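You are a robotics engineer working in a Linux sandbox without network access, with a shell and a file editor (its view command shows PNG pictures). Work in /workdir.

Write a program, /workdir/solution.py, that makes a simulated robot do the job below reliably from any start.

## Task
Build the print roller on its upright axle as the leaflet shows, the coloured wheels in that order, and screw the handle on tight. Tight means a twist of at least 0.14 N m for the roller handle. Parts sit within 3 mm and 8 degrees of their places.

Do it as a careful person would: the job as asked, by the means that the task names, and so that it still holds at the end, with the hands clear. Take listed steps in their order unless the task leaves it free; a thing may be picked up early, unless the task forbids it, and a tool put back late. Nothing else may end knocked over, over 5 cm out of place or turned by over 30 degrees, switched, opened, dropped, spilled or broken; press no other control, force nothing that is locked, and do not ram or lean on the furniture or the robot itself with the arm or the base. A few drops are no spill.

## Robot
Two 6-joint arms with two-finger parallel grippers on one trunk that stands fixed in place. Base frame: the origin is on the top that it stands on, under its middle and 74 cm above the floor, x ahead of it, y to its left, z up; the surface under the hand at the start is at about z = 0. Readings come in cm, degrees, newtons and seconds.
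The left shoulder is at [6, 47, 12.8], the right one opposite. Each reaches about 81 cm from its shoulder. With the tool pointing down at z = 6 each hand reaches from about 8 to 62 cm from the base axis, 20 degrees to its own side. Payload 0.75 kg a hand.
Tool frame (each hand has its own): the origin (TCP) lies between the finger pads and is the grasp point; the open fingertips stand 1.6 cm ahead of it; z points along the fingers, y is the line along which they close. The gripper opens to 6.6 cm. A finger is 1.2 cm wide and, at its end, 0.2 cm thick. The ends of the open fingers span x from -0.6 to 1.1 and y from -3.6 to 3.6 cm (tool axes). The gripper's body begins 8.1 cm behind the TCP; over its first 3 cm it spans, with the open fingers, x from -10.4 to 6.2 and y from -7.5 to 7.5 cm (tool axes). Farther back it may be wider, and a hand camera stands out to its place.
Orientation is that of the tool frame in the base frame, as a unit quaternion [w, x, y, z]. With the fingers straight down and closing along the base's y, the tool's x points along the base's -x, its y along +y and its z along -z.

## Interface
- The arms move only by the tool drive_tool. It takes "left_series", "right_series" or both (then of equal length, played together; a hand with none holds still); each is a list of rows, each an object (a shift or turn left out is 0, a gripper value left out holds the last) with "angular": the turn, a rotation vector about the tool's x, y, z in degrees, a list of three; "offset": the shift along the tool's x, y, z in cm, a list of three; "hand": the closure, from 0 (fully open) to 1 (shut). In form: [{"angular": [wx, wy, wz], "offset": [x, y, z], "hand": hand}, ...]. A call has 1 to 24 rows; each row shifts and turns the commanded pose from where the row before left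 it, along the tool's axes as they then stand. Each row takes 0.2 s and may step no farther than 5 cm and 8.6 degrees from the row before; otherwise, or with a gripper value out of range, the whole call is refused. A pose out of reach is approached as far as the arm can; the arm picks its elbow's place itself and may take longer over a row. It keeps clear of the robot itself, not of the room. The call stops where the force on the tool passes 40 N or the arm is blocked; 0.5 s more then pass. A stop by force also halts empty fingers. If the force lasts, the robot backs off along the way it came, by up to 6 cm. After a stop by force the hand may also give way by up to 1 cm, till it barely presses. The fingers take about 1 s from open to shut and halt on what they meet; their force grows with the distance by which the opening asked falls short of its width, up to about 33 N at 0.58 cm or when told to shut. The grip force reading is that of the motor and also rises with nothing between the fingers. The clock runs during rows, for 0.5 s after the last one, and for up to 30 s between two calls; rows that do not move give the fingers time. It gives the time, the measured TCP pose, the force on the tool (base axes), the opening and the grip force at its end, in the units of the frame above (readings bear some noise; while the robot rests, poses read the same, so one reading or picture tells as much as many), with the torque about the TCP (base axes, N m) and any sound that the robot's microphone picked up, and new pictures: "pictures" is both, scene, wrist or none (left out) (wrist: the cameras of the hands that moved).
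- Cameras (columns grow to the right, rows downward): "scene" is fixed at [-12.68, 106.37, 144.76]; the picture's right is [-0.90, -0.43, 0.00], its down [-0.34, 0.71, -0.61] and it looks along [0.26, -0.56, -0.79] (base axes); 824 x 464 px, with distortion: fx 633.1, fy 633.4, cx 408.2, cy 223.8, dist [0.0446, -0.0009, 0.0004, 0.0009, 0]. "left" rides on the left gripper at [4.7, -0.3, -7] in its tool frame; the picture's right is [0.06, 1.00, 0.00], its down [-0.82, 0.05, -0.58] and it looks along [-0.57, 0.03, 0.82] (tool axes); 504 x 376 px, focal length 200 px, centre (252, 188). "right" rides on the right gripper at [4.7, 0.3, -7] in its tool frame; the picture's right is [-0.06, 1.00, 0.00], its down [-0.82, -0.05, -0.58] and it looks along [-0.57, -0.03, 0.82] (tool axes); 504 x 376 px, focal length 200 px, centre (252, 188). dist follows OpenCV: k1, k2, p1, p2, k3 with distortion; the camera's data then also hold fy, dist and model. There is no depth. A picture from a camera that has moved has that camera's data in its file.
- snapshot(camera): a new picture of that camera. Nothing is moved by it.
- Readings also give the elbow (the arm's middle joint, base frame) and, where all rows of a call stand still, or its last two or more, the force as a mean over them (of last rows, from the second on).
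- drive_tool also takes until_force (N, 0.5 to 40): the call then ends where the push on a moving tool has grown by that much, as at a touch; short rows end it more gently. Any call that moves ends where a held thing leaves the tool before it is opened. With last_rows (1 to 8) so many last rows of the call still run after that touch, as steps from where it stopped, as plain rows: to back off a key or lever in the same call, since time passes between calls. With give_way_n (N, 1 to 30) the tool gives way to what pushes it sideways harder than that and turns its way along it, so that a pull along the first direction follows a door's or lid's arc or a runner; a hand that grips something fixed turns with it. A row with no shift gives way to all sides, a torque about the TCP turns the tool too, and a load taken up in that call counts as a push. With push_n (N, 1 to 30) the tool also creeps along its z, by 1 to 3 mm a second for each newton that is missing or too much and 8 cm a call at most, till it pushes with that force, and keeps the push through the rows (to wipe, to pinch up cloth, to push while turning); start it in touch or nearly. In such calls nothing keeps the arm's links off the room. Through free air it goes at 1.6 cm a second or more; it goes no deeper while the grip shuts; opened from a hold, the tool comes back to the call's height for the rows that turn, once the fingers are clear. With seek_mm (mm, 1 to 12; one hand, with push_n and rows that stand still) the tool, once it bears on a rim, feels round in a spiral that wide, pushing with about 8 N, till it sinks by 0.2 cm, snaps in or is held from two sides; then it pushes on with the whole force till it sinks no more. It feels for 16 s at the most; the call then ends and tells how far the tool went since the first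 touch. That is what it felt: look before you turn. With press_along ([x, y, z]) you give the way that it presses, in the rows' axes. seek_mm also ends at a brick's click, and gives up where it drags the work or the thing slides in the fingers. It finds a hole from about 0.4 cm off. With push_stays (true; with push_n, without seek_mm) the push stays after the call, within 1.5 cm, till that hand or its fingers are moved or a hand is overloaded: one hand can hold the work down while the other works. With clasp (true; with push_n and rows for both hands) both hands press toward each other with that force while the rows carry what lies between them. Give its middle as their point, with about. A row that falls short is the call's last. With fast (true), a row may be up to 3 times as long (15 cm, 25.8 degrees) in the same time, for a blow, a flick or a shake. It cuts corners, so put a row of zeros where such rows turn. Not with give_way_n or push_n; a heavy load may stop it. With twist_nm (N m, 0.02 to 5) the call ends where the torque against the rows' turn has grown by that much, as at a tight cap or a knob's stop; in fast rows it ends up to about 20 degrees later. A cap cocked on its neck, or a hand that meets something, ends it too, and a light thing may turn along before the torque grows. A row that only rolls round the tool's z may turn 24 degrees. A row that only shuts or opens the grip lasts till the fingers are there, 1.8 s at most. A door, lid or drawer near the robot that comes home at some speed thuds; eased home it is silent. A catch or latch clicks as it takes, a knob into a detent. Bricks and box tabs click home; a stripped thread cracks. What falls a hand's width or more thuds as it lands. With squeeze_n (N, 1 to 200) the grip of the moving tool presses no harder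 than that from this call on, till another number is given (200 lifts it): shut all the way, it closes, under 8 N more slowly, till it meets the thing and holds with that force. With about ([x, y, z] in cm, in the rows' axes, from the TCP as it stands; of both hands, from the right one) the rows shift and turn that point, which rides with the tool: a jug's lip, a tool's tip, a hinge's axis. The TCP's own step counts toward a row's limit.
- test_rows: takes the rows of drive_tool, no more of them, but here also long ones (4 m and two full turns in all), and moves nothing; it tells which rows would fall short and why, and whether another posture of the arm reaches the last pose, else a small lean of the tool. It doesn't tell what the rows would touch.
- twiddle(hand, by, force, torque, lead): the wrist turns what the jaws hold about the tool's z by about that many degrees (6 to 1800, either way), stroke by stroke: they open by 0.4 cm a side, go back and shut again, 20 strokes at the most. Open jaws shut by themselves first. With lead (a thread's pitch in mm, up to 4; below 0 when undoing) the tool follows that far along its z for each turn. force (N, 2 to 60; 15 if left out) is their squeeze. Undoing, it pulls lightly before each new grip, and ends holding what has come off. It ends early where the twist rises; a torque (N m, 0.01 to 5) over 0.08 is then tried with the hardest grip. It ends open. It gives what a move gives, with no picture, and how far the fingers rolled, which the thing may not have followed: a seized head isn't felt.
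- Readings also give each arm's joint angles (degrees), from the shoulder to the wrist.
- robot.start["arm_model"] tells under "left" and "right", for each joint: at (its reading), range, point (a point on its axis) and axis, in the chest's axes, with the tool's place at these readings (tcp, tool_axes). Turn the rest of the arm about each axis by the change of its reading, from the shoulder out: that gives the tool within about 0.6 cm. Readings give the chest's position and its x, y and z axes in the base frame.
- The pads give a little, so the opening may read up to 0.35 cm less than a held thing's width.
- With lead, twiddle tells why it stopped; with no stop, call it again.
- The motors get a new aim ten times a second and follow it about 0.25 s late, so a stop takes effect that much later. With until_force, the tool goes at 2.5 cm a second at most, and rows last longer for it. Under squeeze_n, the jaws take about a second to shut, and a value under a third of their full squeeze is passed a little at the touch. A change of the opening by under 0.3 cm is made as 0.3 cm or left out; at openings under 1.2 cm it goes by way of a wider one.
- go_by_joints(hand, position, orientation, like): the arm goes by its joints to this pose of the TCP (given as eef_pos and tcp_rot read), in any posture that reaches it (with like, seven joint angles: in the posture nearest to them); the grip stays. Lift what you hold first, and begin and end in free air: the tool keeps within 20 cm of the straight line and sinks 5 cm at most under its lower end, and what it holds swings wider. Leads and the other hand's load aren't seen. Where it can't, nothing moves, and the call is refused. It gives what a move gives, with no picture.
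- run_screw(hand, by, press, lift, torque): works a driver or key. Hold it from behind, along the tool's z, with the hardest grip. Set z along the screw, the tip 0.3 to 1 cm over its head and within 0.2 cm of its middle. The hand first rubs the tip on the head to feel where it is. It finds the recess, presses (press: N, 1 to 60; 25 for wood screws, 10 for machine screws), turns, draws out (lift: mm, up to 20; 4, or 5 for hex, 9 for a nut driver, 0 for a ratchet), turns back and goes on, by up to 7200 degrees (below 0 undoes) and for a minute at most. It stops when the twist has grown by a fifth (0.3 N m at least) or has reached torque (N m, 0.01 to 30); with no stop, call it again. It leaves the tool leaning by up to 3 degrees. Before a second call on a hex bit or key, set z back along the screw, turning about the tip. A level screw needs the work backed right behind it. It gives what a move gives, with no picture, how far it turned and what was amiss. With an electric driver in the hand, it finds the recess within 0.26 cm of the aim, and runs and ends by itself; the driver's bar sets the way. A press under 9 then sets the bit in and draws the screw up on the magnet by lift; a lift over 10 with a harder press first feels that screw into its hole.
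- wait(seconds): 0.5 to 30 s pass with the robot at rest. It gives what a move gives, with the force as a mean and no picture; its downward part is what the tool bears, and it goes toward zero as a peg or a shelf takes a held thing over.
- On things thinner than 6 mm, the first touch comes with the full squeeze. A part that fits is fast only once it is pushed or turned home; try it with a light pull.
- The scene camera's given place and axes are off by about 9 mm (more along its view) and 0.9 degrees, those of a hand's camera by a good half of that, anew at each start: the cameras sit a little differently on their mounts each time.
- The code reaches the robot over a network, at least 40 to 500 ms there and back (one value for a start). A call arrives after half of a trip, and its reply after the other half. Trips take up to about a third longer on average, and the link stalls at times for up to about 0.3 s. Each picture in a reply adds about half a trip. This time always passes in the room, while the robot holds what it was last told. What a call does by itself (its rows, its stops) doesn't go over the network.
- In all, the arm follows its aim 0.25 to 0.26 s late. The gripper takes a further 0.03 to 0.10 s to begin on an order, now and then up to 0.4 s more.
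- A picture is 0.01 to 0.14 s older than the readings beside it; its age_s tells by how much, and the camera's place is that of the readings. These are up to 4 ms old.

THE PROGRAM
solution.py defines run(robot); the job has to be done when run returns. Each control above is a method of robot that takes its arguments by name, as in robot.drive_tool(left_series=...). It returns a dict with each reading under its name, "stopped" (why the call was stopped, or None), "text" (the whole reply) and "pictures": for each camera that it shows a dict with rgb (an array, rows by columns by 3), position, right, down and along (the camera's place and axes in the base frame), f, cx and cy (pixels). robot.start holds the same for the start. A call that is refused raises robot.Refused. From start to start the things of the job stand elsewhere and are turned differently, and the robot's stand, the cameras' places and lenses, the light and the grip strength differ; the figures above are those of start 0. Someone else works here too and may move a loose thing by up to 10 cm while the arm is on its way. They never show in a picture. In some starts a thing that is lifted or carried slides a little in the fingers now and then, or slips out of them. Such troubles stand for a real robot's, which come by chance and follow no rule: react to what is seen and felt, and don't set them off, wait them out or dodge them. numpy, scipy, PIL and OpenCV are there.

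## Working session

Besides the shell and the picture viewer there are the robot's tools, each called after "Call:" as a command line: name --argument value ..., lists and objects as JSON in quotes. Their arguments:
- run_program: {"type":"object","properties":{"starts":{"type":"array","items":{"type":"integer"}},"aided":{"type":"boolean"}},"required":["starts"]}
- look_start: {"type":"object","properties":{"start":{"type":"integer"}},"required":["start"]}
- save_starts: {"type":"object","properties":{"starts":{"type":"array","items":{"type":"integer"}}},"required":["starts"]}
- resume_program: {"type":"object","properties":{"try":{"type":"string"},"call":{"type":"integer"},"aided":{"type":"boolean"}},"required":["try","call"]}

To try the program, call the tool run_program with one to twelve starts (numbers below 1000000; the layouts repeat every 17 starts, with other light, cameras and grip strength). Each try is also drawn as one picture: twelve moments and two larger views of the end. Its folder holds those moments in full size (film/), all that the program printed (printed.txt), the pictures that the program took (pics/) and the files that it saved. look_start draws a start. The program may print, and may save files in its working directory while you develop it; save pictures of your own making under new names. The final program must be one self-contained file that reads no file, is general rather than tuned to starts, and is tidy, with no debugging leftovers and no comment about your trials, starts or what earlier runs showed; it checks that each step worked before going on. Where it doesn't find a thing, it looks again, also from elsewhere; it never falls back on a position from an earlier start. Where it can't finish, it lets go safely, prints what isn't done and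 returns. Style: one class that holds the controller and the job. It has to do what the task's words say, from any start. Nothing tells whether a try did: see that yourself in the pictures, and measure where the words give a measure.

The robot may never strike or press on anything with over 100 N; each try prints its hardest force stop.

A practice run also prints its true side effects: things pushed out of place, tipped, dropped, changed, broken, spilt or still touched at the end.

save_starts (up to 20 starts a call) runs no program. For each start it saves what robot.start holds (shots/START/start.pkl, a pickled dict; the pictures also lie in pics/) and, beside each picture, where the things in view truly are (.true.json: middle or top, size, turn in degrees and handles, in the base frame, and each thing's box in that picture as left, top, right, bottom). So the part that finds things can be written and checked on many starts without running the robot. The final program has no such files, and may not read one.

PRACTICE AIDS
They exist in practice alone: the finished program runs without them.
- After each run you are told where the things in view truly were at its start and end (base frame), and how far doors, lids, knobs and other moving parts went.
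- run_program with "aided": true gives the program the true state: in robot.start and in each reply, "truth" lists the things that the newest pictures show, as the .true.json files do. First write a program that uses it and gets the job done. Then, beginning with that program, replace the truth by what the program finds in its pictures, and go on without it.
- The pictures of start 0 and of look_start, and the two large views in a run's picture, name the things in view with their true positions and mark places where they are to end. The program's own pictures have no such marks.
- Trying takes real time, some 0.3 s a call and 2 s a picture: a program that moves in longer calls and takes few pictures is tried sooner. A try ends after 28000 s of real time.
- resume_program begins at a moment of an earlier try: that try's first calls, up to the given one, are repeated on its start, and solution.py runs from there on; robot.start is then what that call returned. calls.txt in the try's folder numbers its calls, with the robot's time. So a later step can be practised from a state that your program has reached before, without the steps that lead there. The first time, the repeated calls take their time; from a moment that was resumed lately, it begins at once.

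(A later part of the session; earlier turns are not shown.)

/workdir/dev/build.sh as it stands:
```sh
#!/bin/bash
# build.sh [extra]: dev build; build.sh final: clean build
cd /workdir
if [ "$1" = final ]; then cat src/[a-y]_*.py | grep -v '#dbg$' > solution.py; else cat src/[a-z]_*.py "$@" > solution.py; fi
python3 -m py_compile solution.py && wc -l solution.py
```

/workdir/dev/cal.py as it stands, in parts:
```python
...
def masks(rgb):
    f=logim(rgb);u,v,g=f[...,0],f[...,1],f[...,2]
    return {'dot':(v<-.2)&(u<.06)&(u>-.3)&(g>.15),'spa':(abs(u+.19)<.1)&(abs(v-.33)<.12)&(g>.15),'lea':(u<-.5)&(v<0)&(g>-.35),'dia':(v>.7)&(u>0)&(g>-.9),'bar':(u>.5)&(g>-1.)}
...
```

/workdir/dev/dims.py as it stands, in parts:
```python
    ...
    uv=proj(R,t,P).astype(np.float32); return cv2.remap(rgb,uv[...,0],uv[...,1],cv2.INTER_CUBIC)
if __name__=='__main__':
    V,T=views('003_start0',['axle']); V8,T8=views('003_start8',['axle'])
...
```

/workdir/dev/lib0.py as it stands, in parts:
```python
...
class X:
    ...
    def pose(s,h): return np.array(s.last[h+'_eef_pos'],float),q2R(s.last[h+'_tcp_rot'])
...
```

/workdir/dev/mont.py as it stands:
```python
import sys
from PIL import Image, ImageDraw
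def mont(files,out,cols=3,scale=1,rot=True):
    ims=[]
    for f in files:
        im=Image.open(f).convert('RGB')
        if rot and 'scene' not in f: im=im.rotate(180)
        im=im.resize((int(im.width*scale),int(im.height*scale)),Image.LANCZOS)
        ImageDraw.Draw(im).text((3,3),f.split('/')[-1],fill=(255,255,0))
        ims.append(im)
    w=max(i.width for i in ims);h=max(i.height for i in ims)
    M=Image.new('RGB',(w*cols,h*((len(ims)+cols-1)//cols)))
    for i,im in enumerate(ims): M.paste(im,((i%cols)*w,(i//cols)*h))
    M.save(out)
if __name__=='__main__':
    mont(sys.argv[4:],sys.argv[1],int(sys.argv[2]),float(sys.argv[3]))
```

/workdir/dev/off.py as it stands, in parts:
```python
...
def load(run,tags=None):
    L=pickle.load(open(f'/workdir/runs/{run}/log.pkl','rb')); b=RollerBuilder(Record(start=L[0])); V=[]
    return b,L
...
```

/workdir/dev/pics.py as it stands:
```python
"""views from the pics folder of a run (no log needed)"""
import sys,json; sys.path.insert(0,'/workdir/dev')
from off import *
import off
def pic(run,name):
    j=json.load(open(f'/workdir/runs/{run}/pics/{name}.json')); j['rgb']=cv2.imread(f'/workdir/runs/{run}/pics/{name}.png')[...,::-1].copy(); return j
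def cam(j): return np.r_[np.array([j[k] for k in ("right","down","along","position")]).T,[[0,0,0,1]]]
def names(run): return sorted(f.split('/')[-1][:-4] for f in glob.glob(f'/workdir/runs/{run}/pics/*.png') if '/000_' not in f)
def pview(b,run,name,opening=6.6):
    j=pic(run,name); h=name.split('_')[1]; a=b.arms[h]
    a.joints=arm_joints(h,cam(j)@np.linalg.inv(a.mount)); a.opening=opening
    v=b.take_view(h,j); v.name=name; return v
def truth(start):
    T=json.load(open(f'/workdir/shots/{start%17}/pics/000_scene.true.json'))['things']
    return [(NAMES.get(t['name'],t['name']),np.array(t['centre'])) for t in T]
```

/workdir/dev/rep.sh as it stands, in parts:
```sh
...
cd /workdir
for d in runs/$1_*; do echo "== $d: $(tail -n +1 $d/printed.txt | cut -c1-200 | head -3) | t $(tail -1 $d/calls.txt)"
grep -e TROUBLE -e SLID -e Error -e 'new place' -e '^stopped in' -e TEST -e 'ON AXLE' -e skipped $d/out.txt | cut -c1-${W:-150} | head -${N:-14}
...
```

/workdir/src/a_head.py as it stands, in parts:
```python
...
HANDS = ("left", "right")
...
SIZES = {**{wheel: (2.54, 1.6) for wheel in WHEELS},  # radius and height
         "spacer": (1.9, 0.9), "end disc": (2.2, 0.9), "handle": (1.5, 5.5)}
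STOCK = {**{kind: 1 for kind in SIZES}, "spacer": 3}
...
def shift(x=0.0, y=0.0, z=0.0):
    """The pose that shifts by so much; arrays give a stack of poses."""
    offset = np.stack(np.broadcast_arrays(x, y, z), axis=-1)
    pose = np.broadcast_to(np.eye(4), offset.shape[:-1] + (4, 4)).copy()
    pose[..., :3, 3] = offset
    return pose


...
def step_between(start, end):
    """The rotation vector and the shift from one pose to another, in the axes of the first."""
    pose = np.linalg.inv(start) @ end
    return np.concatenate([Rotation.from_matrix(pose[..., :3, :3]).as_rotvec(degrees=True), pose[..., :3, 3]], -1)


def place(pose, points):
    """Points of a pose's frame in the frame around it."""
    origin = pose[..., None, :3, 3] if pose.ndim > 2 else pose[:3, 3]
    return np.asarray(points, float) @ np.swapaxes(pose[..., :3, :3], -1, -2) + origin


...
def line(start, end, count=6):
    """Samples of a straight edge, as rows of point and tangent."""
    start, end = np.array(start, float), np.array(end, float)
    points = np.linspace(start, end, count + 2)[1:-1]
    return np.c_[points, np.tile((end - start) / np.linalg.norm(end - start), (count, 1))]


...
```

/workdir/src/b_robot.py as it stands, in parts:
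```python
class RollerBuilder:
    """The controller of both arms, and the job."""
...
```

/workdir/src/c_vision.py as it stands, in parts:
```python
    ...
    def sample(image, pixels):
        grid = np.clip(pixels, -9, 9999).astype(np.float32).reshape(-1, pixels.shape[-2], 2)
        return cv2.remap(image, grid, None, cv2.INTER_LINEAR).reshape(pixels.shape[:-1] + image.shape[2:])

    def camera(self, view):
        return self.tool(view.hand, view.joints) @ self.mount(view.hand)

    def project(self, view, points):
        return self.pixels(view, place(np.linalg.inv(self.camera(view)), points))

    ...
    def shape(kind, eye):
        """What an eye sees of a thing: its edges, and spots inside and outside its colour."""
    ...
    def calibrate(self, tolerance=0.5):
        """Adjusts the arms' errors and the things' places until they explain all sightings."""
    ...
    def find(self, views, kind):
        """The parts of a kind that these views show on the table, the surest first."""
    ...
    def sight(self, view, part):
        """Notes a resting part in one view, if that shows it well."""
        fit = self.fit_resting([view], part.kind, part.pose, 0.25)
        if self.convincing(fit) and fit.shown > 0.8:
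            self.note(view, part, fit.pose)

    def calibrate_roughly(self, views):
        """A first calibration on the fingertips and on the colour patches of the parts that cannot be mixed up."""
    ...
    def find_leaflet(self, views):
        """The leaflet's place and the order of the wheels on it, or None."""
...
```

Call:
run_program --starts '[200,201,202,203,204,205,206,207,208,209,210,211]'

```text
start 200: the program ran to its end; ended at 91 s after 36 calls; force stops 0; side effects: none; picture: runs/029_start200/film.png
truly, at the start (base frame, cm): dot print wheel middle [13.3, -25.0, 0.8], turned -62.0 degrees; spacer middle [26.3, 1.2, 0.5], turned 102.0 degrees; leaf print wheel middle [38.6, 7.3, 0.8], turned -97.0 degrees; spacer middle [37.6, 16.4, 0.5], turned -19.0 degrees; bar print wheel middle [13.9, 5.6, 0.8], turned -32.0 degrees; spacer middle [41.7, 42.3, 0.5], turned 44.0 degrees; diamond print wheel middle [32.3, 24.8, 0.8], turned 26.0 degrees; end disc middle [32.7, -18.4, 0.5], turned -74.0 degrees; roller handle middle [49.0, 3.0, 1.3], turned -53.0 degrees; roller axle middle [31.0, 8.0, 9.6], turned -90.0 degrees; leaflet middle [57.2, 31.6, 13.3], turned -93.0 degrees
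truly, at the end (base frame, cm): dot print wheel middle [13.3, -25.0, 0.8], turned -62.0 degrees; spacer middle [26.3, 1.2, 0.5], turned 102.0 degrees; leaf print wheel middle [38.6, 7.3, 0.8], turned -97.0 degrees; spacer middle [37.6, 16.4, 0.5], turned -19.0 degrees; bar print wheel middle [13.9, 5.6, 0.8], turned -32.0 degrees; spacer middle [41.7, 42.3, 0.5], turned 44.0 degrees; diamond print wheel middle [32.3, 24.8, 0.8], turned 26.0 degrees; end disc middle [32.7, -18.4, 0.5], turned -74.0 degrees; roller handle middle [49.0, 3.0, 1.3], turned -53.0 degrees; leaflet middle [57.2, 31.6, 13.3], turned -93.0 degrees; roller axle middle [31.0, 8.0, 9.6], turned -90.0 degrees
14 views

start 201: the program ran to its end; ended at 91 s after 35 calls; force stops 0; side effects: none; picture: runs/029_start201/film.png
truly, at the start (base frame, cm): dot print wheel middle [51.5, -21.9, 0.8], turned 159.0 degrees; spacer middle [34.2, 13.4, 0.5], turned 29.0 degrees; leaf print wheel middle [16.8, -3.4, 0.8], turned 124.0 degrees; spacer middle [20.5, 27.1, 0.5], turned -133.0 degrees; bar print wheel middle [5.5, -23.4, 0.8], turned -142.0 degrees; spacer middle [25.6, 13.0, 0.5], turned -151.0 degrees; diamond print wheel middle [45.0, -2.1, 0.8], turned 56.0 degrees; end disc middle [21.6, -27.3, 0.5], turned 156.0 degrees; roller handle middle [34.4, -20.4, 1.3], turned -121.0 degrees; roller axle middle [31.0, -2.0, 9.6], turned -90.0 degrees
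truly, at the end (base frame, cm): spacer middle [34.2, 13.4, 0.5], turned 29.0 degrees; leaf print wheel middle [16.8, -3.4, 0.8], turned 124.0 degrees; spacer middle [20.5, 27.1, 0.5], turned -133.0 degrees; bar print wheel middle [5.5, -23.4, 0.8], turned -142.0 degrees; spacer middle [25.6, 13.0, 0.5], turned -151.0 degrees; diamond print wheel middle [45.0, -2.1, 0.8], turned 56.0 degrees; end disc middle [21.6, -27.3, 0.5], turned 156.0 degrees; roller handle middle [34.4, -20.4, 1.3], turned -121.0 degrees; roller axle middle [31.0, -2.0, 9.6], turned -90.0 degrees
14 views

start 202: the program ran to its end; ended at 84 s after 36 calls; force stops 0; side effects: none; picture: runs/029_start202/film.png
truly, at the start (base frame, cm): dot print wheel middle [18.0, -5.8, 0.8], turned 45.0 degrees; spacer middle [40.8, 27.8, 0.5], turned 9.0 degrees; leaf print wheel middle [26.1, 15.5, 0.8], turned -104.0 degrees; spacer middle [26.2, 43.2, 0.5], turned 103.0 degrees; bar print wheel middle [30.0, -26.8, 0.8], turned 25.0 degrees; spacer middle [41.8, 2.0, 0.5], turned -69.0 degrees; diamond print wheel middle [32.4, 33.2, 0.8], turned -49.0 degrees; end disc middle [19.2, 7.2, 0.5], turned 110.0 degrees; roller handle middle [40.2, -4.9, 1.3], turned -19.0 degrees; roller axle middle [31.0, 3.0, 9.6], turned -90.0 degrees; leaflet middle [61.2, 27.4, 13.3], turned -92.0 degrees
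truly, at the end (base frame, cm): dot print wheel middle [18.0, -5.8, 0.8], turned 45.0 degrees; spacer middle [40.8, 27.8, 0.5], turned 9.0 degrees; leaf print wheel middle [26.1, 15.5, 0.8], turned -104.0 degrees; spacer middle [26.2, 43.2, 0.5], turned 103.0 degrees; bar print wheel middle [30.0, -26.8, 0.8], turned 25.0 degrees; spacer middle [41.8, 2.0, 0.5], turned -69.0 degrees; diamond print wheel middle [32.4, 33.2, 0.8], turned -49.0 degrees; end disc middle [19.2, 7.2, 0.5], turned 110.0 degrees; roller handle middle [40.2, -4.9, 1.3], turned -19.0 degrees; leaflet middle [61.2, 27.4, 13.3], turned -92.0 degrees; roller axle middle [31.0, 3.0, 9.6], turned -90.0 degrees
14 views

start 203: the program ran to its end; ended at 92 s after 37 calls; force stops 0; side effects: none; picture: runs/029_start203/film.png
truly, at the start (base frame, cm): dot print wheel middle [40.3, -29.8, 0.8], turned -20.0 degrees; leaf print wheel middle [38.1, 27.5, 0.8], turned 125.0 degrees; spacer middle [24.1, 11.8, 0.5], turned -25.0 degrees; bar print wheel middle [20.5, -6.0, 0.8], turned 88.0 degrees; spacer middle [27.8, 39.4, 0.5], turned 122.0 degrees; diamond print wheel middle [34.3, -5.9, 0.8], turned -59.0 degrees; end disc middle [30.2, 18.7, 0.5], turned -65.0 degrees; roller handle middle [55.3, -23.8, 1.3], turned -148.0 degrees; roller axle middle [31.0, 8.0, 9.6], turned -90.0 degrees; leaflet middle [60.9, 31.5, 13.3], turned -91.0 degrees
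truly, at the end (base frame, cm): dot print wheel middle [40.3, -29.8, 0.8], turned -20.0 degrees; spacer middle [13.3, 29.6, 0.5], turned -148.0 degrees; leaf print wheel middle [38.1, 27.5, 0.8], turned 125.0 degrees; spacer middle [24.1, 11.8, 0.5], turned -25.0 degrees; bar print wheel middle [20.5, -6.0, 0.8], turned 88.0 degrees; spacer middle [27.8, 39.4, 0.5], turned 122.0 degrees; diamond print wheel middle [34.3, -5.9, 0.8], turned -59.0 degrees; end disc middle [30.2, 18.7, 0.5], turned -65.0 degrees; roller handle middle [55.3, -23.8, 1.3], turned -148.0 degrees; leaflet middle [60.9, 31.5, 13.3], turned -91.0 degrees; roller axle middle [31.0, 8.0, 9.6], turned -90.0 degrees
14 views

start 204: the program ran to its end; ended at 94 s after 36 calls; force stops 0; side effects: none; picture: runs/029_start204/film.png
truly, at the start (base frame, cm): dot print wheel middle [44.9, 6.3, 0.8], turned 152.0 degrees; spacer middle [41.6, 25.5, 0.5], turned -69.0 degrees; leaf print wheel middle [29.6, 38.0, 0.8], turned -53.0 degrees; spacer middle [26.3, 17.6, 0.5], turned 174.0 degrees; bar print wheel middle [23.6, -2.3, 0.8], turned -66.0 degrees; spacer middle [26.6, 25.5, 0.5], turned -61.0 degrees; diamond print wheel middle [43.8, 16.3, 0.8], turned -66.0 degrees; end disc middle [17.7, -16.6, 0.5], turned 27.0 degrees; roller handle middle [36.9, -9.1, 1.3], turned -56.0 degrees; roller axle middle [31.0, 3.0, 9.6], turned -90.0 degrees; leaflet middle [66.2, 20.8, 13.3], turned -97.0 degrees
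truly, at the end (base frame, cm): dot print wheel middle [44.9, 6.3, 0.8], turned 152.0 degrees; spacer middle [41.6, 25.5, 0.5], turned -69.0 degrees; leaf print wheel middle [29.6, 38.0, 0.8], turned -53.0 degrees; spacer middle [26.3, 17.6, 0.5], turned 174.0 degrees; bar print wheel middle [23.6, -2.3, 0.8], turned -66.0 degrees; spacer middle [26.6, 25.5, 0.5], turned -61.0 degrees; diamond print wheel middle [43.8, 16.3, 0.8], turned -66.0 degrees; end disc middle [17.7, -16.6, 0.5], turned 27.0 degrees; roller handle middle [36.9, -9.1, 1.3], turned -56.0 degrees; roller axle middle [31.0, 3.0, 9.6], turned -90.0 degrees
14 views

start 205: the program ran to its end; ended at 89 s after 36 calls; force stops 0; side effects: none; picture: runs/029_start205/film.png
truly, at the start (base frame, cm): dot print wheel middle [21.2, -12.4, 0.8], turned 91.0 degrees; spacer middle [16.9, 25.9, 0.5], turned -165.0 degrees; leaf print wheel middle [21.5, 4.7, 0.8], turned -64.0 degrees; spacer middle [19.3, 15.9, 0.5], turned -74.0 degrees; bar print wheel middle [42.1, -4.6, 0.8], turned 40.0 degrees; spacer middle [44.4, 15.4, 0.5], turned 174.0 degrees; diamond print wheel middle [41.8, 32.7, 0.8], turned -151.0 degrees; end disc middle [44.7, -20.9, 0.5], turned -62.0 degrees; roller handle middle [36.2, -16.5, 1.3], turned -145.0 degrees; roller axle middle [31.0, 8.0, 9.6], turned -90.0 degrees; leaflet middle [61.9, 31.1, 13.3], turned -94.0 degrees
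truly, at the end (base frame, cm): dot print wheel middle [21.2, -12.4, 0.8], turned 91.0 degrees; spacer middle [16.9, 25.9, 0.5], turned -165.0 degrees; leaf print wheel middle [21.5, 4.7, 0.8], turned -64.0 degrees; spacer middle [19.3, 15.9, 0.5], turned -74.0 degrees; bar print wheel middle [42.1, -4.6, 0.8], turned 40.0 degrees; spacer middle [44.4, 15.4, 0.5], turned 174.0 degrees; end disc middle [44.7, -20.9, 0.5], turned -62.0 degrees; roller handle middle [36.2, -16.5, 1.3], turned -145.0 degrees; roller axle middle [31.0, 8.0, 9.6], turned -90.0 degrees; leaflet middle [61.9, 31.1, 13.3], turned -94.0 degrees
14 views

start 206: the program ran to its end; ended at 88 s after 36 calls; force stops 0; side effects: none; picture: runs/029_start206/film.png
truly, at the start (base frame, cm): dot print wheel middle [9.1, -6.2, 0.8], turned 53.0 degrees; spacer middle [35.4, 17.3, 0.5], turned -109.0 degrees; leaf print wheel middle [16.5, 3.5, 0.8], turned 96.0 degrees; spacer middle [20.6, 30.1, 0.5], turned -151.0 degrees; bar print wheel middle [32.3, -22.5, 0.8], turned 68.0 degrees; spacer middle [45.7, 40.3, 0.5], turned 105.0 degrees; diamond print wheel middle [28.7, 27.4, 0.8], turned -149.0 degrees; end disc middle [33.8, -8.1, 0.5], turned 21.0 degrees; roller handle middle [42.3, 9.6, 1.3], turned -33.0 degrees; roller axle middle [31.0, 8.0, 9.6], turned -90.0 degrees; leaflet middle [62.6, 25.3, 13.3], turned -99.0 degrees
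truly, at the end (base frame, cm): dot print wheel middle [9.1, -6.2, 0.8], turned 53.0 degrees; spacer middle [35.4, 17.3, 0.5], turned -109.0 degrees; leaf print wheel middle [16.5, 3.5, 0.8], turned 96.0 degrees; spacer middle [20.6, 30.1, 0.5], turned -151.0 degrees; bar print wheel middle [32.3, -22.5, 0.8], turned 68.0 degrees; spacer middle [45.7, 40.3, 0.5], turned 105.0 degrees; diamond print wheel middle [28.7, 27.4, 0.8], turned -149.0 degrees; end disc middle [33.8, -8.1, 0.5], turned 21.0 degrees; roller handle middle [42.3, 9.6, 1.3], turned -33.0 degrees; roller axle middle [31.0, 8.0, 9.6], turned -90.0 degrees; leaflet middle [62.6, 25.3, 13.3], turned -99.0 degrees
14 views

start 207: the program ran to its end; ended at 84 s after 36 calls; force stops 0; side effects: none; picture: runs/029_start207/film.png
truly, at the start (base frame, cm): dot print wheel middle [11.1, 11.4, 0.8], turned 85.0 degrees; spacer middle [36.6, 27.4, 0.5], turned -165.0 degrees; leaf print wheel middle [4.8, 31.2, 0.8], turned -138.0 degrees; spacer middle [26.4, 28.6, 0.5], turned 43.0 degrees; bar print wheel middle [22.8, -4.6, 0.8], turned -6.0 degrees; spacer middle [40.8, 15.0, 0.5], turned -156.0 degrees; diamond print wheel middle [32.5, 16.2, 0.8], turned -45.0 degrees; end disc middle [37.7, 5.9, 0.5], turned 10.0 degrees; roller handle middle [24.6, -26.5, 1.3], turned 0.0 degrees; roller axle middle [26.0, 8.0, 9.6], turned -90.0 degrees; leaflet middle [58.3, 31.1, 13.3], turned -100.0 degrees
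truly, at the end (base frame, cm): dot print wheel middle [11.1, 11.4, 0.8], turned 85.0 degrees; spacer middle [36.6, 27.4, 0.5], turned -165.0 degrees; leaf print wheel middle [4.8, 31.2, 0.8], turned -138.0 degrees; spacer middle [26.4, 28.6, 0.5], turned 43.0 degrees; bar print wheel middle [22.8, -4.6, 0.8], turned -6.0 degrees; spacer middle [40.8, 15.0, 0.5], turned -156.0 degrees; diamond print wheel middle [32.5, 16.2, 0.8], turned -45.0 degrees; end disc middle [37.7, 5.9, 0.5], turned 10.0 degrees; roller handle middle [24.6, -26.5, 1.3], turned 0.0 degrees; leaflet middle [58.3, 31.1, 13.3], turned -100.0 degrees; roller axle middle [26.0, 8.0, 9.6], turned -90.0 degrees
14 views

start 208: the program ran to its end; ended at 86 s after 37 calls; force stops 0; side effects: none; picture: runs/029_start208/film.png
truly, at the start (base frame, cm): dot print wheel middle [24.8, -28.0, 0.8], turned 70.0 degrees; spacer middle [19.6, 27.2, 0.5], turned -158.0 degrees; leaf print wheel middle [25.9, 16.3, 0.8], turned 74.0 degrees; spacer middle [44.2, 10.3, 0.5], turned -10.0 degrees; bar print wheel middle [12.9, 5.7, 0.8], turned -133.0 degrees; spacer middle [27.9, 32.1, 0.5], turned 132.0 degrees; diamond print wheel middle [31.3, -5.3, 0.8], turned -66.0 degrees; end disc middle [25.8, -19.9, 0.5], turned -107.0 degrees; roller handle middle [20.3, -3.8, 1.3], turned 82.0 degrees; roller axle middle [26.0, 8.0, 9.6], turned -90.0 degrees; leaflet middle [59.8, 21.8, 13.3], turned -86.0 degrees
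truly, at the end (base frame, cm): dot print wheel middle [24.8, -28.0, 0.8], turned 70.0 degrees; spacer middle [19.6, 27.2, 0.5], turned -158.0 degrees; leaf print wheel middle [25.9, 16.3, 0.8], turned 74.0 degrees; spacer middle [44.2, 10.3, 0.5], turned -10.0 degrees; bar print wheel middle [12.9, 5.7, 0.8], turned -133.0 degrees; spacer middle [27.9, 32.1, 0.5], turned 132.0 degrees; diamond print wheel middle [31.3, -5.3, 0.8], turned -66.0 degrees; end disc middle [25.8, -19.9, 0.5], turned -107.0 degrees; roller handle middle [20.3, -3.8, 1.3], turned 82.0 degrees; roller axle middle [26.0, 8.0, 9.6], turned -90.0 degrees; leaflet middle [59.8, 21.8, 13.3], turned -86.0 degrees
14 views

start 209: the program ran to its end; ended at 85 s after 37 calls; force stops 0; side effects: none; picture: runs/029_start209/film.png
truly, at the start (base frame, cm): dot print wheel middle [25.5, 18.8, 0.8], turned 5.0 degrees; spacer middle [31.4, 48.3, 0.5], turned 171.0 degrees; leaf print wheel middle [34.6, 7.1, 0.8], turned -60.0 degrees; spacer middle [10.4, 30.0, 0.5], turned 167.0 degrees; bar print wheel middle [26.0, -6.5, 0.8], turned 59.0 degrees; spacer middle [30.1, 41.7, 0.5], turned 111.0 degrees; diamond print wheel middle [10.2, 4.4, 0.8], turned -82.0 degrees; end disc middle [10.0, -30.6, 0.5], turned 56.0 degrees; roller handle middle [44.6, -14.2, 1.3], turned -19.0 degrees; roller axle middle [21.0, 8.0, 9.6], turned -90.0 degrees; leaflet middle [52.1, 30.1, 13.3], turned -95.0 degrees
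truly, at the end (base frame, cm): dot print wheel middle [25.5, 18.8, 0.8], turned 5.0 degrees; spacer middle [31.4, 48.3, 0.5], turned 171.0 degrees; leaf print wheel middle [34.6, 7.1, 0.8], turned -60.0 degrees; spacer middle [10.4, 30.0, 0.5], turned 167.0 degrees; bar print wheel middle [26.0, -6.5, 0.8], turned 59.0 degrees; spacer middle [30.1, 41.7, 0.5], turned 111.0 degrees; diamond print wheel middle [10.2, 4.4, 0.8], turned -82.0 degrees; end disc middle [10.0, -30.6, 0.5], turned 56.0 degrees; roller handle middle [44.6, -14.2, 1.3], turned -19.0 degrees; leaflet middle [52.1, 30.1, 13.3], turned -95.0 degrees; roller axle middle [21.0, 8.0, 9.6], turned -90.0 degrees
14 views

start 210: the program ran to its end; ended at 92 s after 36 calls; force stops 0; side effects: none; picture: runs/029_start210/film.png
truly, at the start (base frame, cm): dot print wheel middle [15.7, -12.6, 0.8], turned -6.0 degrees; spacer middle [40.5, 5.1, 0.5], turned -47.0 degrees; leaf print wheel middle [31.9, 15.4, 0.8], turned -137.0 degrees; spacer middle [43.5, 26.8, 0.5], turned 112.0 degrees; bar print wheel middle [19.2, 14.2, 0.8], turned 45.0 degrees; spacer middle [34.5, 45.0, 0.5], turned -131.0 degrees; diamond print wheel middle [42.2, 15.4, 0.8], turned 55.0 degrees; end disc middle [22.2, -20.6, 0.5], turned 65.0 degrees; roller handle middle [38.9, -7.3, 1.3], turned 125.0 degrees; roller axle middle [31.0, -2.0, 9.6], turned -90.0 degrees; leaflet middle [58.9, 10.5, 13.3], turned -92.0 degrees
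truly, at the end (base frame, cm): dot print wheel middle [15.7, -12.6, 0.8], turned -6.0 degrees; spacer middle [40.5, 5.1, 0.5], turned -47.0 degrees; leaf print wheel middle [31.9, 15.4, 0.8], turned -137.0 degrees; spacer middle [43.5, 26.8, 0.5], turned 112.0 degrees; bar print wheel middle [19.2, 14.2, 0.8], turned 45.0 degrees; spacer middle [34.5, 45.0, 0.5], turned -131.0 degrees; diamond print wheel middle [42.2, 15.4, 0.8], turned 55.0 degrees; end disc middle [22.2, -20.6, 0.5], turned 65.0 degrees; roller handle middle [38.9, -7.3, 1.3], turned 125.0 degrees; roller axle middle [31.0, -2.0, 9.6], turned -90.0 degrees
14 views

start 211: the program ran to its end; ended at 84 s after 35 calls; force stops 0; side effects: none; picture: runs/029_start211/film.png
truly, at the start (base frame, cm): dot print wheel middle [22.6, 12.7, 0.8], turned -112.0 degrees; spacer middle [22.9, 21.9, 0.5], turned -36.0 degrees; leaf print wheel middle [46.8, 55.7, 0.8], turned 83.0 degrees; spacer middle [31.0, 25.5, 0.5], turned -134.0 degrees; bar print wheel middle [29.0, 2.7, 0.8], turned -66.0 degrees; spacer middle [23.7, 51.7, 0.5], turned 30.0 degrees; diamond print wheel middle [38.5, 10.2, 0.8], turned 29.0 degrees; end disc middle [47.7, -8.6, 0.5], turned -90.0 degrees; roller handle middle [34.9, -19.6, 1.3], turned 80.0 degrees; roller axle middle [31.0, 13.0, 9.6], turned -90.0 degrees; leaflet middle [61.6, 31.3, 13.3], turned -89.0 degrees
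truly, at the end (base frame, cm): dot print wheel middle [22.6, 12.7, 0.8], turned -112.0 degrees; spacer middle [22.9, 21.9, 0.5], turned -36.0 degrees; leaf print wheel middle [46.8, 55.7, 0.8], turned 83.0 degrees; spacer middle [31.0, 25.5, 0.5], turned -134.0 degrees; bar print wheel middle [29.0, 2.7, 0.8], turned -66.0 degrees; spacer middle [23.7, 51.7, 0.5], turned 30.0 degrees; diamond print wheel middle [38.5, 10.2, 0.8], turned 29.0 degrees; end disc middle [47.7, -8.6, 0.5], turned -90.0 degrees; roller handle middle [34.9, -19.6, 1.3], turned 80.0 degrees; roller axle middle [31.0, 13.0, 9.6], turned -90.0 degrees; leaflet middle [61.6, 31.3, 13.3], turned -89.0 degrees
14 views
```

```bash
cd /workdir; dev/build.sh final; cat > dev/dataset.py <<'EOF'
"""dataset.py: calibrations of the survey views of every start number that has them"""
import sys,os; sys.path.insert(0,'/workdir/dev')
from pics import *
START=pickle.load(open('/workdir/shots/0/start.pkl','rb'))
def runs():
    best={}
    for d in sorted(glob.glob('/workdir/runs/0*_start*')):
        r=d.split('/')[-1]; n=int(r[:3]); s=int(r.split('start')[1])
        if n<18 or r=='028_start103' or not os.path.isdir(d+'/pics'): continue
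        N=names(r)
        if len(N)>=14 and open(d+'/calls.txt').readline().startswith('1 0.') and int(N[0][:3])<12: best[s]=r
    return best
def survey_views(b,run):
    N=names(run); hands=[n.split('_')[1] for n in N]
    k=hands.index('right'); e=k
    while e<len(N) and hands[e]=='right' and e-k<7: e+=1
    return [pview(b,run,n) for n in N[:e]]
def fresh(): return RollerBuilder(Record(start=START))
if __name__=='__main__':
    part=int(sys.argv[1]); out={}
    for s,run in list(runs().items())[part::2]:
        b=fresh(); V=survey_views(b,run); b.calibrate_roughly(V)
        T=truth(s); P=[]
        b.leaflet=b.find_leaflet(V)
        for kind,count in STOCK.items():
            for p in b.find(V,kind)[:count]:
                if min(np.linalg.norm(c[:2]-p.pose[:2,3]) for k,c in T if k==kind)<2: P.append(p)
        for p in P:
            for v in vars(p).pop('views')[:9]: b.sight(v,p)
        b.calibrate()
        for k,c in T:
            if k in STOCK and not any(p.kind==k and np.linalg.norm(c[:2]-p.pose[:2,3])<2 for p in P):
                print(run,'missing',k); P.append(Record(kind=k,pose=shift(*c)))
        print(run,len(V),len(P),b.leaflet is not None,flush=True)
        out[s]=dict(run=run,errors={h:b.arms[h].errors for h in HANDS},parts=[(p.kind,p.pose) for p in P],leaflet=b.leaflet)
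    pickle.dump(out,open(f'/workdir/dev/dataset{part}.pkl','wb'))
EOF
python3 - <<'EOF'
import sys; sys.path.insert(0,'/workdir/dev')
from dataset import *
for s in (0,5,11):
    b=RollerBuilder(Record(start=pickle.load(open(f'/workdir/shots/{s}/start.pkl','rb')))); print(step_between(np.eye(4),b.arms['left'].mount),step_between(np.eye(4),b.arms['right'].mount))
print(len(runs()),runs())
EOF
(OMP_NUM_THREADS=1 python3 dev/dataset.py 0 > /tmp/o0 2>&1 & OMP_NUM_THREADS=1 python3 dev/dataset.py 1 > /tmp/o1 2>&1; wait); cat /tmp/o0 /tmp/o1 | grep -v "14 9 True"
```

```text
1466 solution.py
[-28.03 -26.53  83.64   4.77  -0.3   -7.15] [-26.89 -28.65  90.21   4.66   0.32  -7.01]
[-28.02 -26.49  83.54   4.8   -0.25  -7.15] [-26.79 -28.58  90.15   4.61   0.27  -7.01]
[-28.1  -26.52  83.63   4.81  -0.23  -7.17] [-26.97 -28.69  90.23   4.7    0.21  -7.01]
56 {10: '019_start10', 11: '024_start11', 12: '022_start12', 13: '018_start13', 14: '019_start14', 15: '019_start15', 16: '018_start16', 17: '018_start17', 6: '022_start6', 7: '019_start7', 8: '018_start8', 9: '018_start9', 18: '022_start18', 19: '022_start19', 20: '022_start20', 21: '025_start21', 22: '022_start22', 34: '022_start34', 42: '022_start42', 47: '025_start47', 50: '025_start50', 28: '025_start28', 45: '025_start45', 24: '025_start24', 62: '025_start62', 79: '025_start79', 0: '026_start0', 1: '026_start1', 2: '026_start2', 3: '026_start3', 4: '026_start4', 5: '026_start5', 100: '027_start100', 101: '027_start101', 102: '027_start102', 103: '027_start103', 104: '027_start104', 105: '027_start105', 106: '027_start106', 107: '027_start107', 108: '027_start108', 109: '027_start109', 110: '027_start110', 111: '027_start111', 200: '029_start200', 201: '029_start201', 202: '029_start202', 203: '029_start203', 204: '029_start204',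 205: '029_start205', 206: '029_start206', 207: '029_start207', 208: '029_start208', 209: '029_start209', 210: '029_start210', 211: '029_start211'}
018_start16 14 8 True
025_start50 14 8 True
029_start204 missing end disc
026_start3 missing yellow wheel
027_start101 14 8 True
027_start103 missing end disc
027_start107 missing purple wheel
029_start203 14 8 True
029_start207 14 9 False
```

```bash
cd /workdir; cat >> dev/dataset.py <<'EOF'
def data():
    D={}
    for f in sorted(glob.glob('/workdir/dev/dataset?.pkl')): D.update(pickle.load(open(f,'rb')))
    return D
def loaded(d):
    b=fresh()
    for h in HANDS: b.arms[h].errors=d['errors'][h]
    b.leaflet=d['leaflet']
    return b,survey_views(b,d['run'])
EOF
cat > /tmp/t2.py <<'EOF'
import sys; sys.path.insert(0,'/workdir/dev')
from dataset import *
rng=np.random.default_rng(0)
S={k:[] for k in SIZES}; BG=[]; SOCK=[]
for s,d in data().items():
    b,V=loaded(d); ax=[c for k,c in truth(s) if k=='roller axle']
    for v in V:
        C=b.camera(v)[:3,3]
        for k,P in d['parts']:
            if np.linalg.norm(C-P[:3,3])>48: continue
            pts=place(P,b.shape(k,np.linalg.inv(P)[:3,:3]@(C-P[:3,3])).inside[:,:3]); uv=b.project(v,pts)
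            if b.sample(v.free,uv).min()<255: continue
            t=b.sample(v.tones,uv)
            # occlusion by the axle or the trunk
            seg=np.linspace(P[:3,3],C,40)
            if ax and (np.linalg.norm(seg[:,:2]-ax[0][:2],axis=1)[seg[:,2]<19]<4.5).any(): continue
            if (np.linalg.norm(seg[:,:2],axis=1)<7).any(): continue
            S[k].append((s,v.hand,v.name,t,(b.sample(v.masks[k],uv)/255).mean()))
        g=np.c_[rng.uniform(10,46,400),rng.uniform(-50,50,400),np.zeros(400)]
        ok=np.array([np.linalg.norm(g[:,:2]-P[:2,3],axis=1)>7 for k,P in d['parts']]).all(0)
        if ax: ok&=np.linalg.norm(g[:,:2]-ax[0][:2],axis=1)>14
        uv=b.project(v,g); ok&=(b.sample(v.free,uv)==255)&(place(np.linalg.inv(b.camera(v)),g)[:,2]>5)
        BG.append(b.sample(v.tones,uv)[ok])
pickle.dump((S,np.vstack(BG)),open('/tmp/tones.pkl','wb'))
for k in S:
    m=np.array([np.median(x[3],0) for x in S[k]]); f=np.array([x[4] for x in S[k]])
    print(k,len(m),'in mask',np.percentile(f,[0,1,5,25]),'\n',np.percentile(m,[0,1,10,50,90,99,100],axis=0).T)
    print('   worst',[(x[0],x[2],round(x[4],2)) for x in sorted(S[k],key=lambda x:x[4])[:8]])
EOF
python3 /tmp/t2.py; python3 -c "import matplotlib; print(matplotlib.__version__)"
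```

```text
yellow wheel 180 in mask [0. 0. 1. 1.] 
 [[-0.22 -0.2  -0.16 -0.09 -0.    0.02  0.02]
 [-0.88 -0.86 -0.81 -0.6  -0.32 -0.12 -0.1 ]
 [ 0.29  0.32  0.37  0.43  0.48  0.52  0.56]]
   worst [(1, '041_right', np.float64(0.0)), (1, '046_right', np.float64(0.0)), (1, '048_right', np.float64(0.0)), (103, '040_right', np.float64(0.0)), (103, '045_right', np.float64(0.0)), (200, '047_right', np.float64(0.64)), (200, '049_right', np.float64(0.86)), (47, '047_right', np.float64(0.97))]
green wheel 212 in mask [1. 1. 1. 1.] 
 [[-0.72 -0.71 -0.7  -0.68 -0.65 -0.63 -0.61]
 [-0.36 -0.36 -0.34 -0.33 -0.31 -0.3  -0.29]
 [ 0.02  0.08  0.17  0.24  0.29  0.32  0.33]]
   worst [(14, '021_left', np.float64(1.0)), (13, '019_left', np.float64(1.0)), (10, '006_left', np.float64(1.0)), (10, '011_left', np.float64(1.0)), (10, '019_left', np.float64(1.0)), (10, '024_left', np.float64(1.0)), (12, '009_left', np.float64(1.0)), (12, '016_left', np.float64(1.0))]
red wheel 220 in mask [1. 1. 1. 1.] 
 [[ 0.54  0.55  0.64  0.74  0.77  0.79  0.8 ]
 [ 0.18  0.18  0.19  0.2   0.21  0.23  0.23]
 [-0.75 -0.69 -0.51 -0.46 -0.41 -0.36 -0.33]]
   worst [(10, '031_right', np.float64(1.0)), (10, '041_right', np.float64(1.0)), (10, '043_right', np.float64(1.0)), (10, '046_right', np.float64(1.0)), (10, '048_right', np.float64(1.0)), (12, '028_right', np.float64(1.0)), (12, '035_right', np.float64(1.0)), (12, '038_right', np.float64(1.0))]
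purple wheel 239 in mask [0.72 1.   1.   1.  ] 
 [[ 0.21  0.22  0.23  0.24  0.25  0.25  0.26]
 [ 0.78  0.86  0.9   0.93  0.95  0.98  0.98]
 [-0.67 -0.64 -0.43 -0.32 -0.26 -0.24 -0.23]]
   worst [(107, '040_right', np.float64(0.72)), (10, '013_left', np.float64(1.0)), (10, '022_left', np.float64(1.0)), (10, '038_right', np.float64(1.0)), (10, '041_right', np.float64(1.0)), (10, '043_right', np.float64(1.0)), (10, '046_right', np.float64(1.0)), (12, '040_right', np.float64(1.0))]
spacer 654 in mask [0.98 1.   1.   1.  ] 
 [[-0.24 -0.23 -0.2  -0.18 -0.16 -0.13 -0.12]
 [ 0.23  0.25  0.28  0.31  0.34  0.38  0.4 ]
 [ 0.26  0.32  0.44  0.56  0.65  0.68  0.71]]
   worst [(202, '018_left', np.float64(0.98)), (211, '009_left', np.float64(0.98)), (7, '009_left', np.float64(0.99)), (100, '019_left', np.float64(0.99)), (24, '009_left', np.float64(0.99)), (109, '009_left', np.float64(1.0)), (10, '013_left', np.float64(1.0)), (10, '013_left', np.float64(1.0))]
end disc 211 in mask [0.51 0.52 0.71 0.97] 
 [[-0.02 -0.01  0.02  0.05  0.09  0.1   0.11]
 [ 0.05  0.06  0.08  0.15  0.19  0.21  0.22]
 [-0.53 -0.46 -0.4  -0.28 -0.2  -0.13 -0.05]]
   worst [(207, '016_left', np.float64(0.51)), (7, '040_right', np.float64(0.51)), (103, '040_right', np.float64(0.52)), (211, '038_right', np.float64(0.53)), (109, '038_right', np.float64(0.59)), (1, '041_right', np.float64(0.63)), (211, '040_right', np.float64(0.65)), (24, '040_right', np.float64(0.65))]
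handle 245 in mask [0.94 0.96 1.   1.  ] 
 [[-0.61 -0.61 -0.59 -0.54 -0.47 -0.4  -0.37]
 [ 0.66  0.69  0.74  0.82  0.86  0.88  0.88]
 [-0.52 -0.48 -0.37 -0.25 -0.1   0.01  0.04]]
   worst [(45, '045_right', np.float64(0.94)), (206, '016_left', np.float64(0.95)), (4, '041_right', np.float64(0.95)), (62, '040_right', np.float64(0.97)), (11, '040_right', np.float64(0.97)), (106, '040_right', np.float64(0.97)), (19, '016_left', np.float64(0.98)), (28, '041_right', np.float64(0.99))]Traceback (most recent call last):
  File "<string>", line 1, in <module>
    import matplotlib; print(matplotlib.__version__)
    ^^^^^^^^^^^^^^^^^
ModuleNotFoundError: No module named 'matplotlib'
```

```bash
cd /workdir; cat > /tmp/t3.py <<'EOF'
import pickle,numpy as np,cv2
np.set_printoptions(precision=3,suppress=True,linewidth=190)
S,BG=pickle.load(open('/tmp/tones.pkl','rb'))
def plot(i,j,ri,rj):
    im=np.zeros((600,600,3),np.uint8)
    def h(t):
        H=np.histogram2d(t[:,j],t[:,i],bins=150,range=(rj,ri))[0]; return cv2.resize(np.log1p(H)/np.log1p(H.max()),(600,600),interpolation=0)
    im[...,0]=255*h(BG); im[...,2]=255*h(np.vstack([x[3] for x in S['end disc']])); im[...,1]=255*np.maximum(h(np.vstack([x[3] for x in S['yellow wheel']])),h(np.vstack([x[3] for x in S['spacer']])))
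    for a in np.arange(-2,2,.1):
        x=int((a-ri[0])/(ri[1]-ri[0])*600); y=int((a-rj[0])/(rj[1]-rj[0])*600); c=(255,255,255) if abs(a)<1e-6 else (70,70,70)
        cv2.line(im,(x,0),(x,600),c); cv2.line(im,(0,y),(600,y),c); cv2.putText(im,'%.1f'%a,(x,12),0,.35,(255,255,255)); cv2.putText(im,'%.1f'%a,(0,y),0,.35,(255,255,255))
    return im
cv2.imwrite('/tmp/a.png',np.hstack([plot(0,1,(-.35,.35),(-.5,.5)),plot(1,2,(-.5,.5),(-1.2,.8)),plot(0,2,(-.35,.35),(-1.2,.8))]))
E=np.vstack([x[3] for x in S['end disc']])
print(len(BG),len(E))
def old(t): return (t[:,0]>-.05)&(t[:,0]<.22)&(t[:,1]>.055)&(t[:,1]<.36)&(t[:,2]>-1.4)&(t[:,2]<.1)
print('old',old(E).mean(),old(BG).mean())
for w in (1,1.5,2):
  for th in (.08,.1,.11,.12,.14,.16):
    f=lambda t:(t[:,0]>-.05)&(t[:,0]<.22)&(t[:,1]+w*t[:,0]>th)&(t[:,1]>0)&(t[:,1]<.36)&(t[:,2]>-1.4)&(t[:,2]<.1)
    print(w,th,round(f(E).mean(),3),round(f(BG).mean(),4),np.percentile([f(x[3]).mean() for x in S['end disc']],[0,2,10]))
Y=np.vstack([x[3] for x in S['yellow wheel']]); print([(x[0],x[2],np.median(x[3],0)) for x in sorted(S['yellow wheel'],key=lambda x:x[4])[:8]])
EOF
python3 /tmp/t3.py; cd runs; python3 ../dev/mont.py /tmp/b.png 3 1 026_start1/pics/041_right.png 027_start103/pics/045_right.png 029_start200/pics/047_right.png
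```

```text
77860 3376
old 0.9558649289099526 0.007796044181864885
1 0.08 0.997 0.0022 [0.812 0.938 1.   ]
1 0.1 0.993 0.0011 [0.625 0.838 1.   ]
1 0.11 0.99 0.0008 [0.625 0.825 1.   ]
1 0.12 0.984 0.0006 [0.562 0.75  1.   ]
1 0.14 0.956 0.0003 [0.438 0.562 0.812]
1 0.16 0.868 0.0002 [0.062 0.375 0.562]
1.5 0.08 0.997 0.002 [0.875 0.938 1.   ]
1.5 0.1 0.997 0.001 [0.812 0.938 1.   ]
1.5 0.11 0.996 0.0008 [0.812 0.938 1.   ]
1.5 0.12 0.995 0.0006 [0.688 0.938 1.   ]
1.5 0.14 0.991 0.0004 [0.625 0.812 1.   ]
1.5 0.16 0.975 0.0003 [0.438 0.625 0.938]
2 0.08 0.997 0.0021 [0.875 0.938 1.   ]
2 0.1 0.997 0.0011 [0.875 0.938 1.   ]
2 0.11 0.997 0.0009 [0.875 0.938 1.   ]
2 0.12 0.997 0.0007 [0.812 0.938 1.   ]
2 0.14 0.996 0.0005 [0.812 0.938 1.   ]
2 0.16 0.986 0.0004 [0.5   0.762 1.   ]
[(1, '041_right', array([-0.197, -0.102,  0.387], dtype=float32)), (1, '046_right', array([-0.193, -0.123,  0.413], dtype=float32)), (1, '048_right', array([-0.181, -0.096,  0.409], dtype=float32)), (103, '040_right', array([-0.165, -0.139,  0.322], dtype=float32)), (103, '045_right', array([-0.165, -0.14 ,  0.344], dtype=float32)), (200, '047_right', array([-0.133, -0.184,  0.294], dtype=float32)), (200, '049_right', array([-0.134, -0.209,  0.365], dtype=float32)), (47, '047_right', array([-0.165, -0.264,  0.469], dtype=float32))]
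```

View /tmp/a.png

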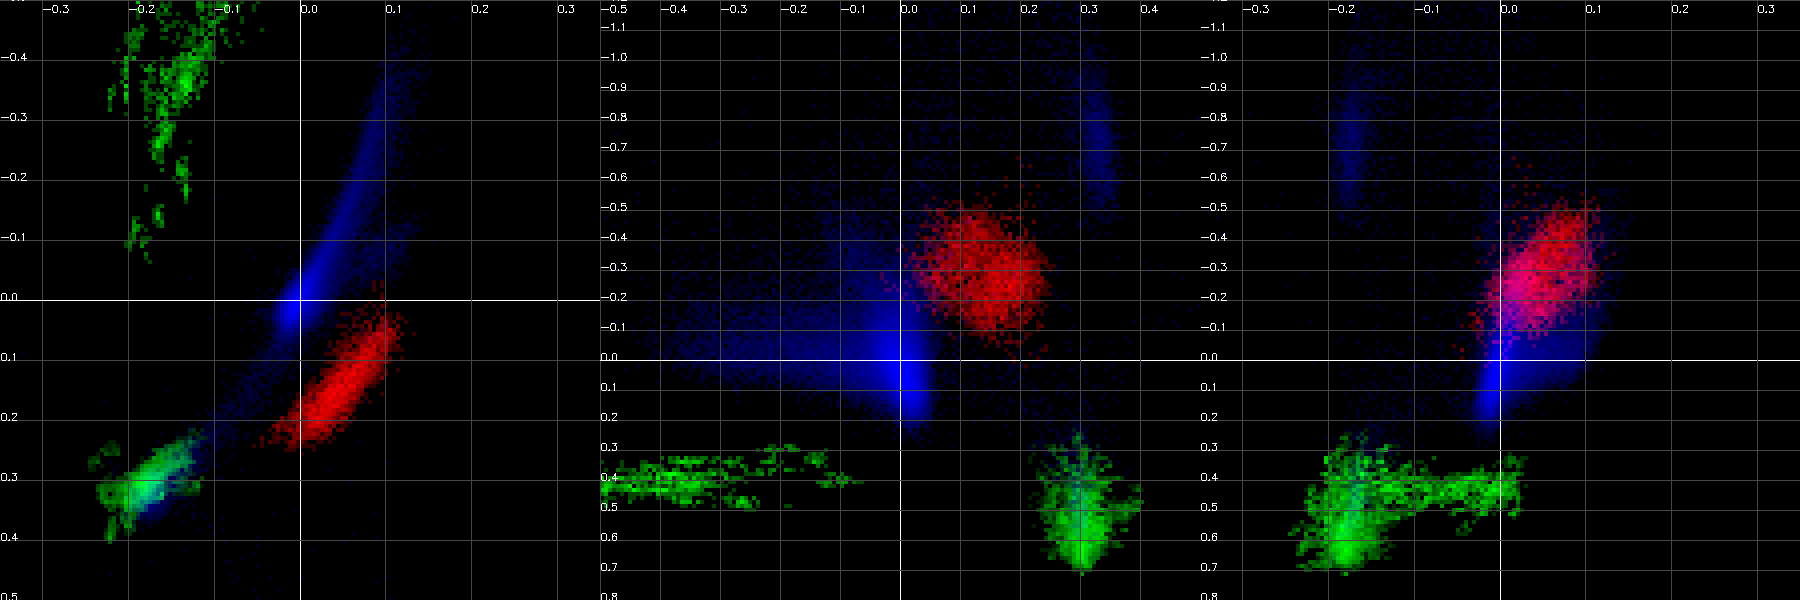

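View /tmp/b.png

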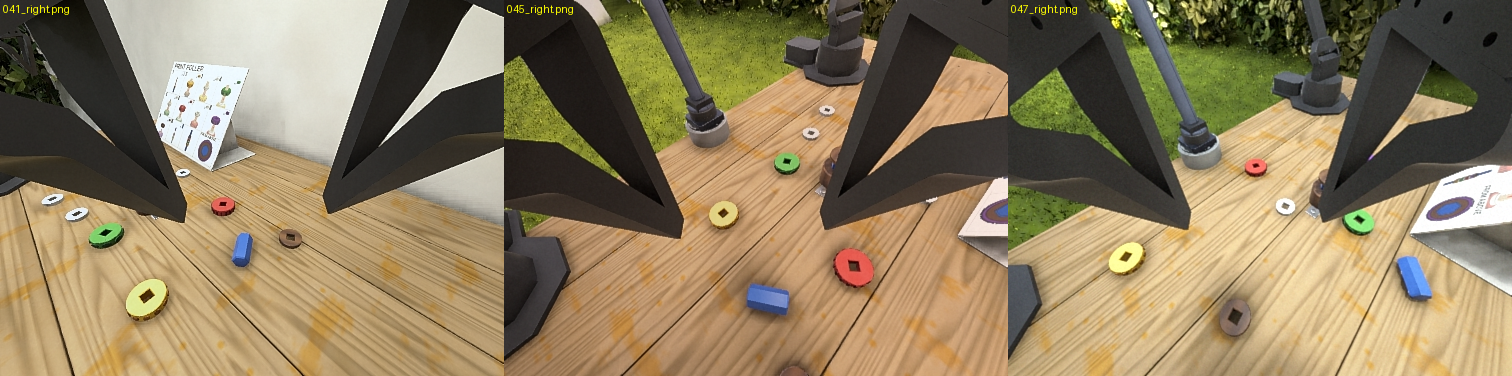

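```bash
cd /workdir; cat dev/ed.py; cat > /tmp/t4.py <<'EOF'
import pickle,numpy as np,cv2
np.set_printoptions(precision=3,suppress=True,linewidth=190)
S,BG=pickle.load(open('/tmp/tones.pkl','rb'))
mix=lambda t:t[:,0]+t[:,1]/2
for k in S:
    t=np.vstack([x[3] for x in S[k]]); print(k,np.percentile(mix(t),[0.1,1,10,50,90,99,99.9]))
print('bg',np.percentile(mix(BG),[0.1,1,10,50,90,99,99.9]))
def ev(name,k,f): print(name,round(f(np.vstack([x[3] for x in S[k]])).mean(),3),round(f(BG).mean(),4),np.percentile([f(x[3]).mean() for x in S[k]],[0,2,10]))
for th in(.04,.05,.06,.07): ev(th,'end disc',lambda t:(t[:,0]>-.1)&(t[:,0]<.22)&(mix(t)>th)&(t[:,1]>-.03)&(t[:,1]<.36)&(t[:,2]>-1.4)&(t[:,2]<.15))
ev('old','yellow wheel',lambda t:(t[:,0]>-.28)&(t[:,0]<.08)&(t[:,1]<-.18)&(t[:,2]>-.3))
for th in(-.12,-.14,-.16,-.18): ev(th,'yellow wheel',lambda t:(t[:,0]>-.3)&(t[:,0]<.1)&(mix(t)<th)&(t[:,1]<.1)&(t[:,2]>-.3))
EOF
python3 /tmp/t4.py
```

```text
def sub(f, a, b):
    f='/workdir/src/'+{'A':'a_head','B':'b_robot','C':'c_vision','D':'d_job','Z':'z_dev'}[f]+'.py'
    s=open(f).read(); assert s.count(a)==1, (f, a, s.count(a)); open(f,'w').write(s.replace(a,b))
def between(f, a, b, new):
    f='/workdir/src/'+{'A':'a_head','B':'b_robot','C':'c_vision','D':'d_job','Z':'z_dev'}[f]+'.py'
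    s=open(f).read(); assert s.count(a)==1, (f, a, s.count(a)); i=s.index(a); j=s.index(b,i); open(f,'w').write(s[:i]+new+s[j:])
yellow wheel [-0.513 -0.476 -0.433 -0.372 -0.301 -0.228 -0.216]
green wheel [-0.915 -0.904 -0.879 -0.843 -0.796 -0.731 -0.692]
red wheel [0.624 0.647 0.727 0.834 0.89  0.92  0.941]
purple wheel [0.357 0.615 0.671 0.705 0.734 0.756 0.773]
spacer [-0.106 -0.072 -0.041 -0.026 -0.011  0.013  0.037]
end disc [0.069 0.079 0.099 0.121 0.14  0.154 0.163]
handle [-0.256 -0.22  -0.184 -0.128 -0.063 -0.01   0.041]
bg [-0.089 -0.055 -0.015 -0.002  0.011  0.041  0.09 ]
0.04 1.0 0.0029 [1. 1. 1.]
0.05 1.0 0.0015 [1. 1. 1.]
0.06 1.0 0.0009 [0.938 1.    1.   ]
0.07 0.998 0.0005 [0.875 1.    1.   ]
old 0.969 0.0144 [0. 0. 1.]
-0.12 1.0 0.0 [1. 1. 1.]
-0.14 1.0 0.0 [1. 1. 1.]
-0.16 1.0 0.0 [1. 1. 1.]
-0.18 1.0 0.0 [1. 1. 1.]
```

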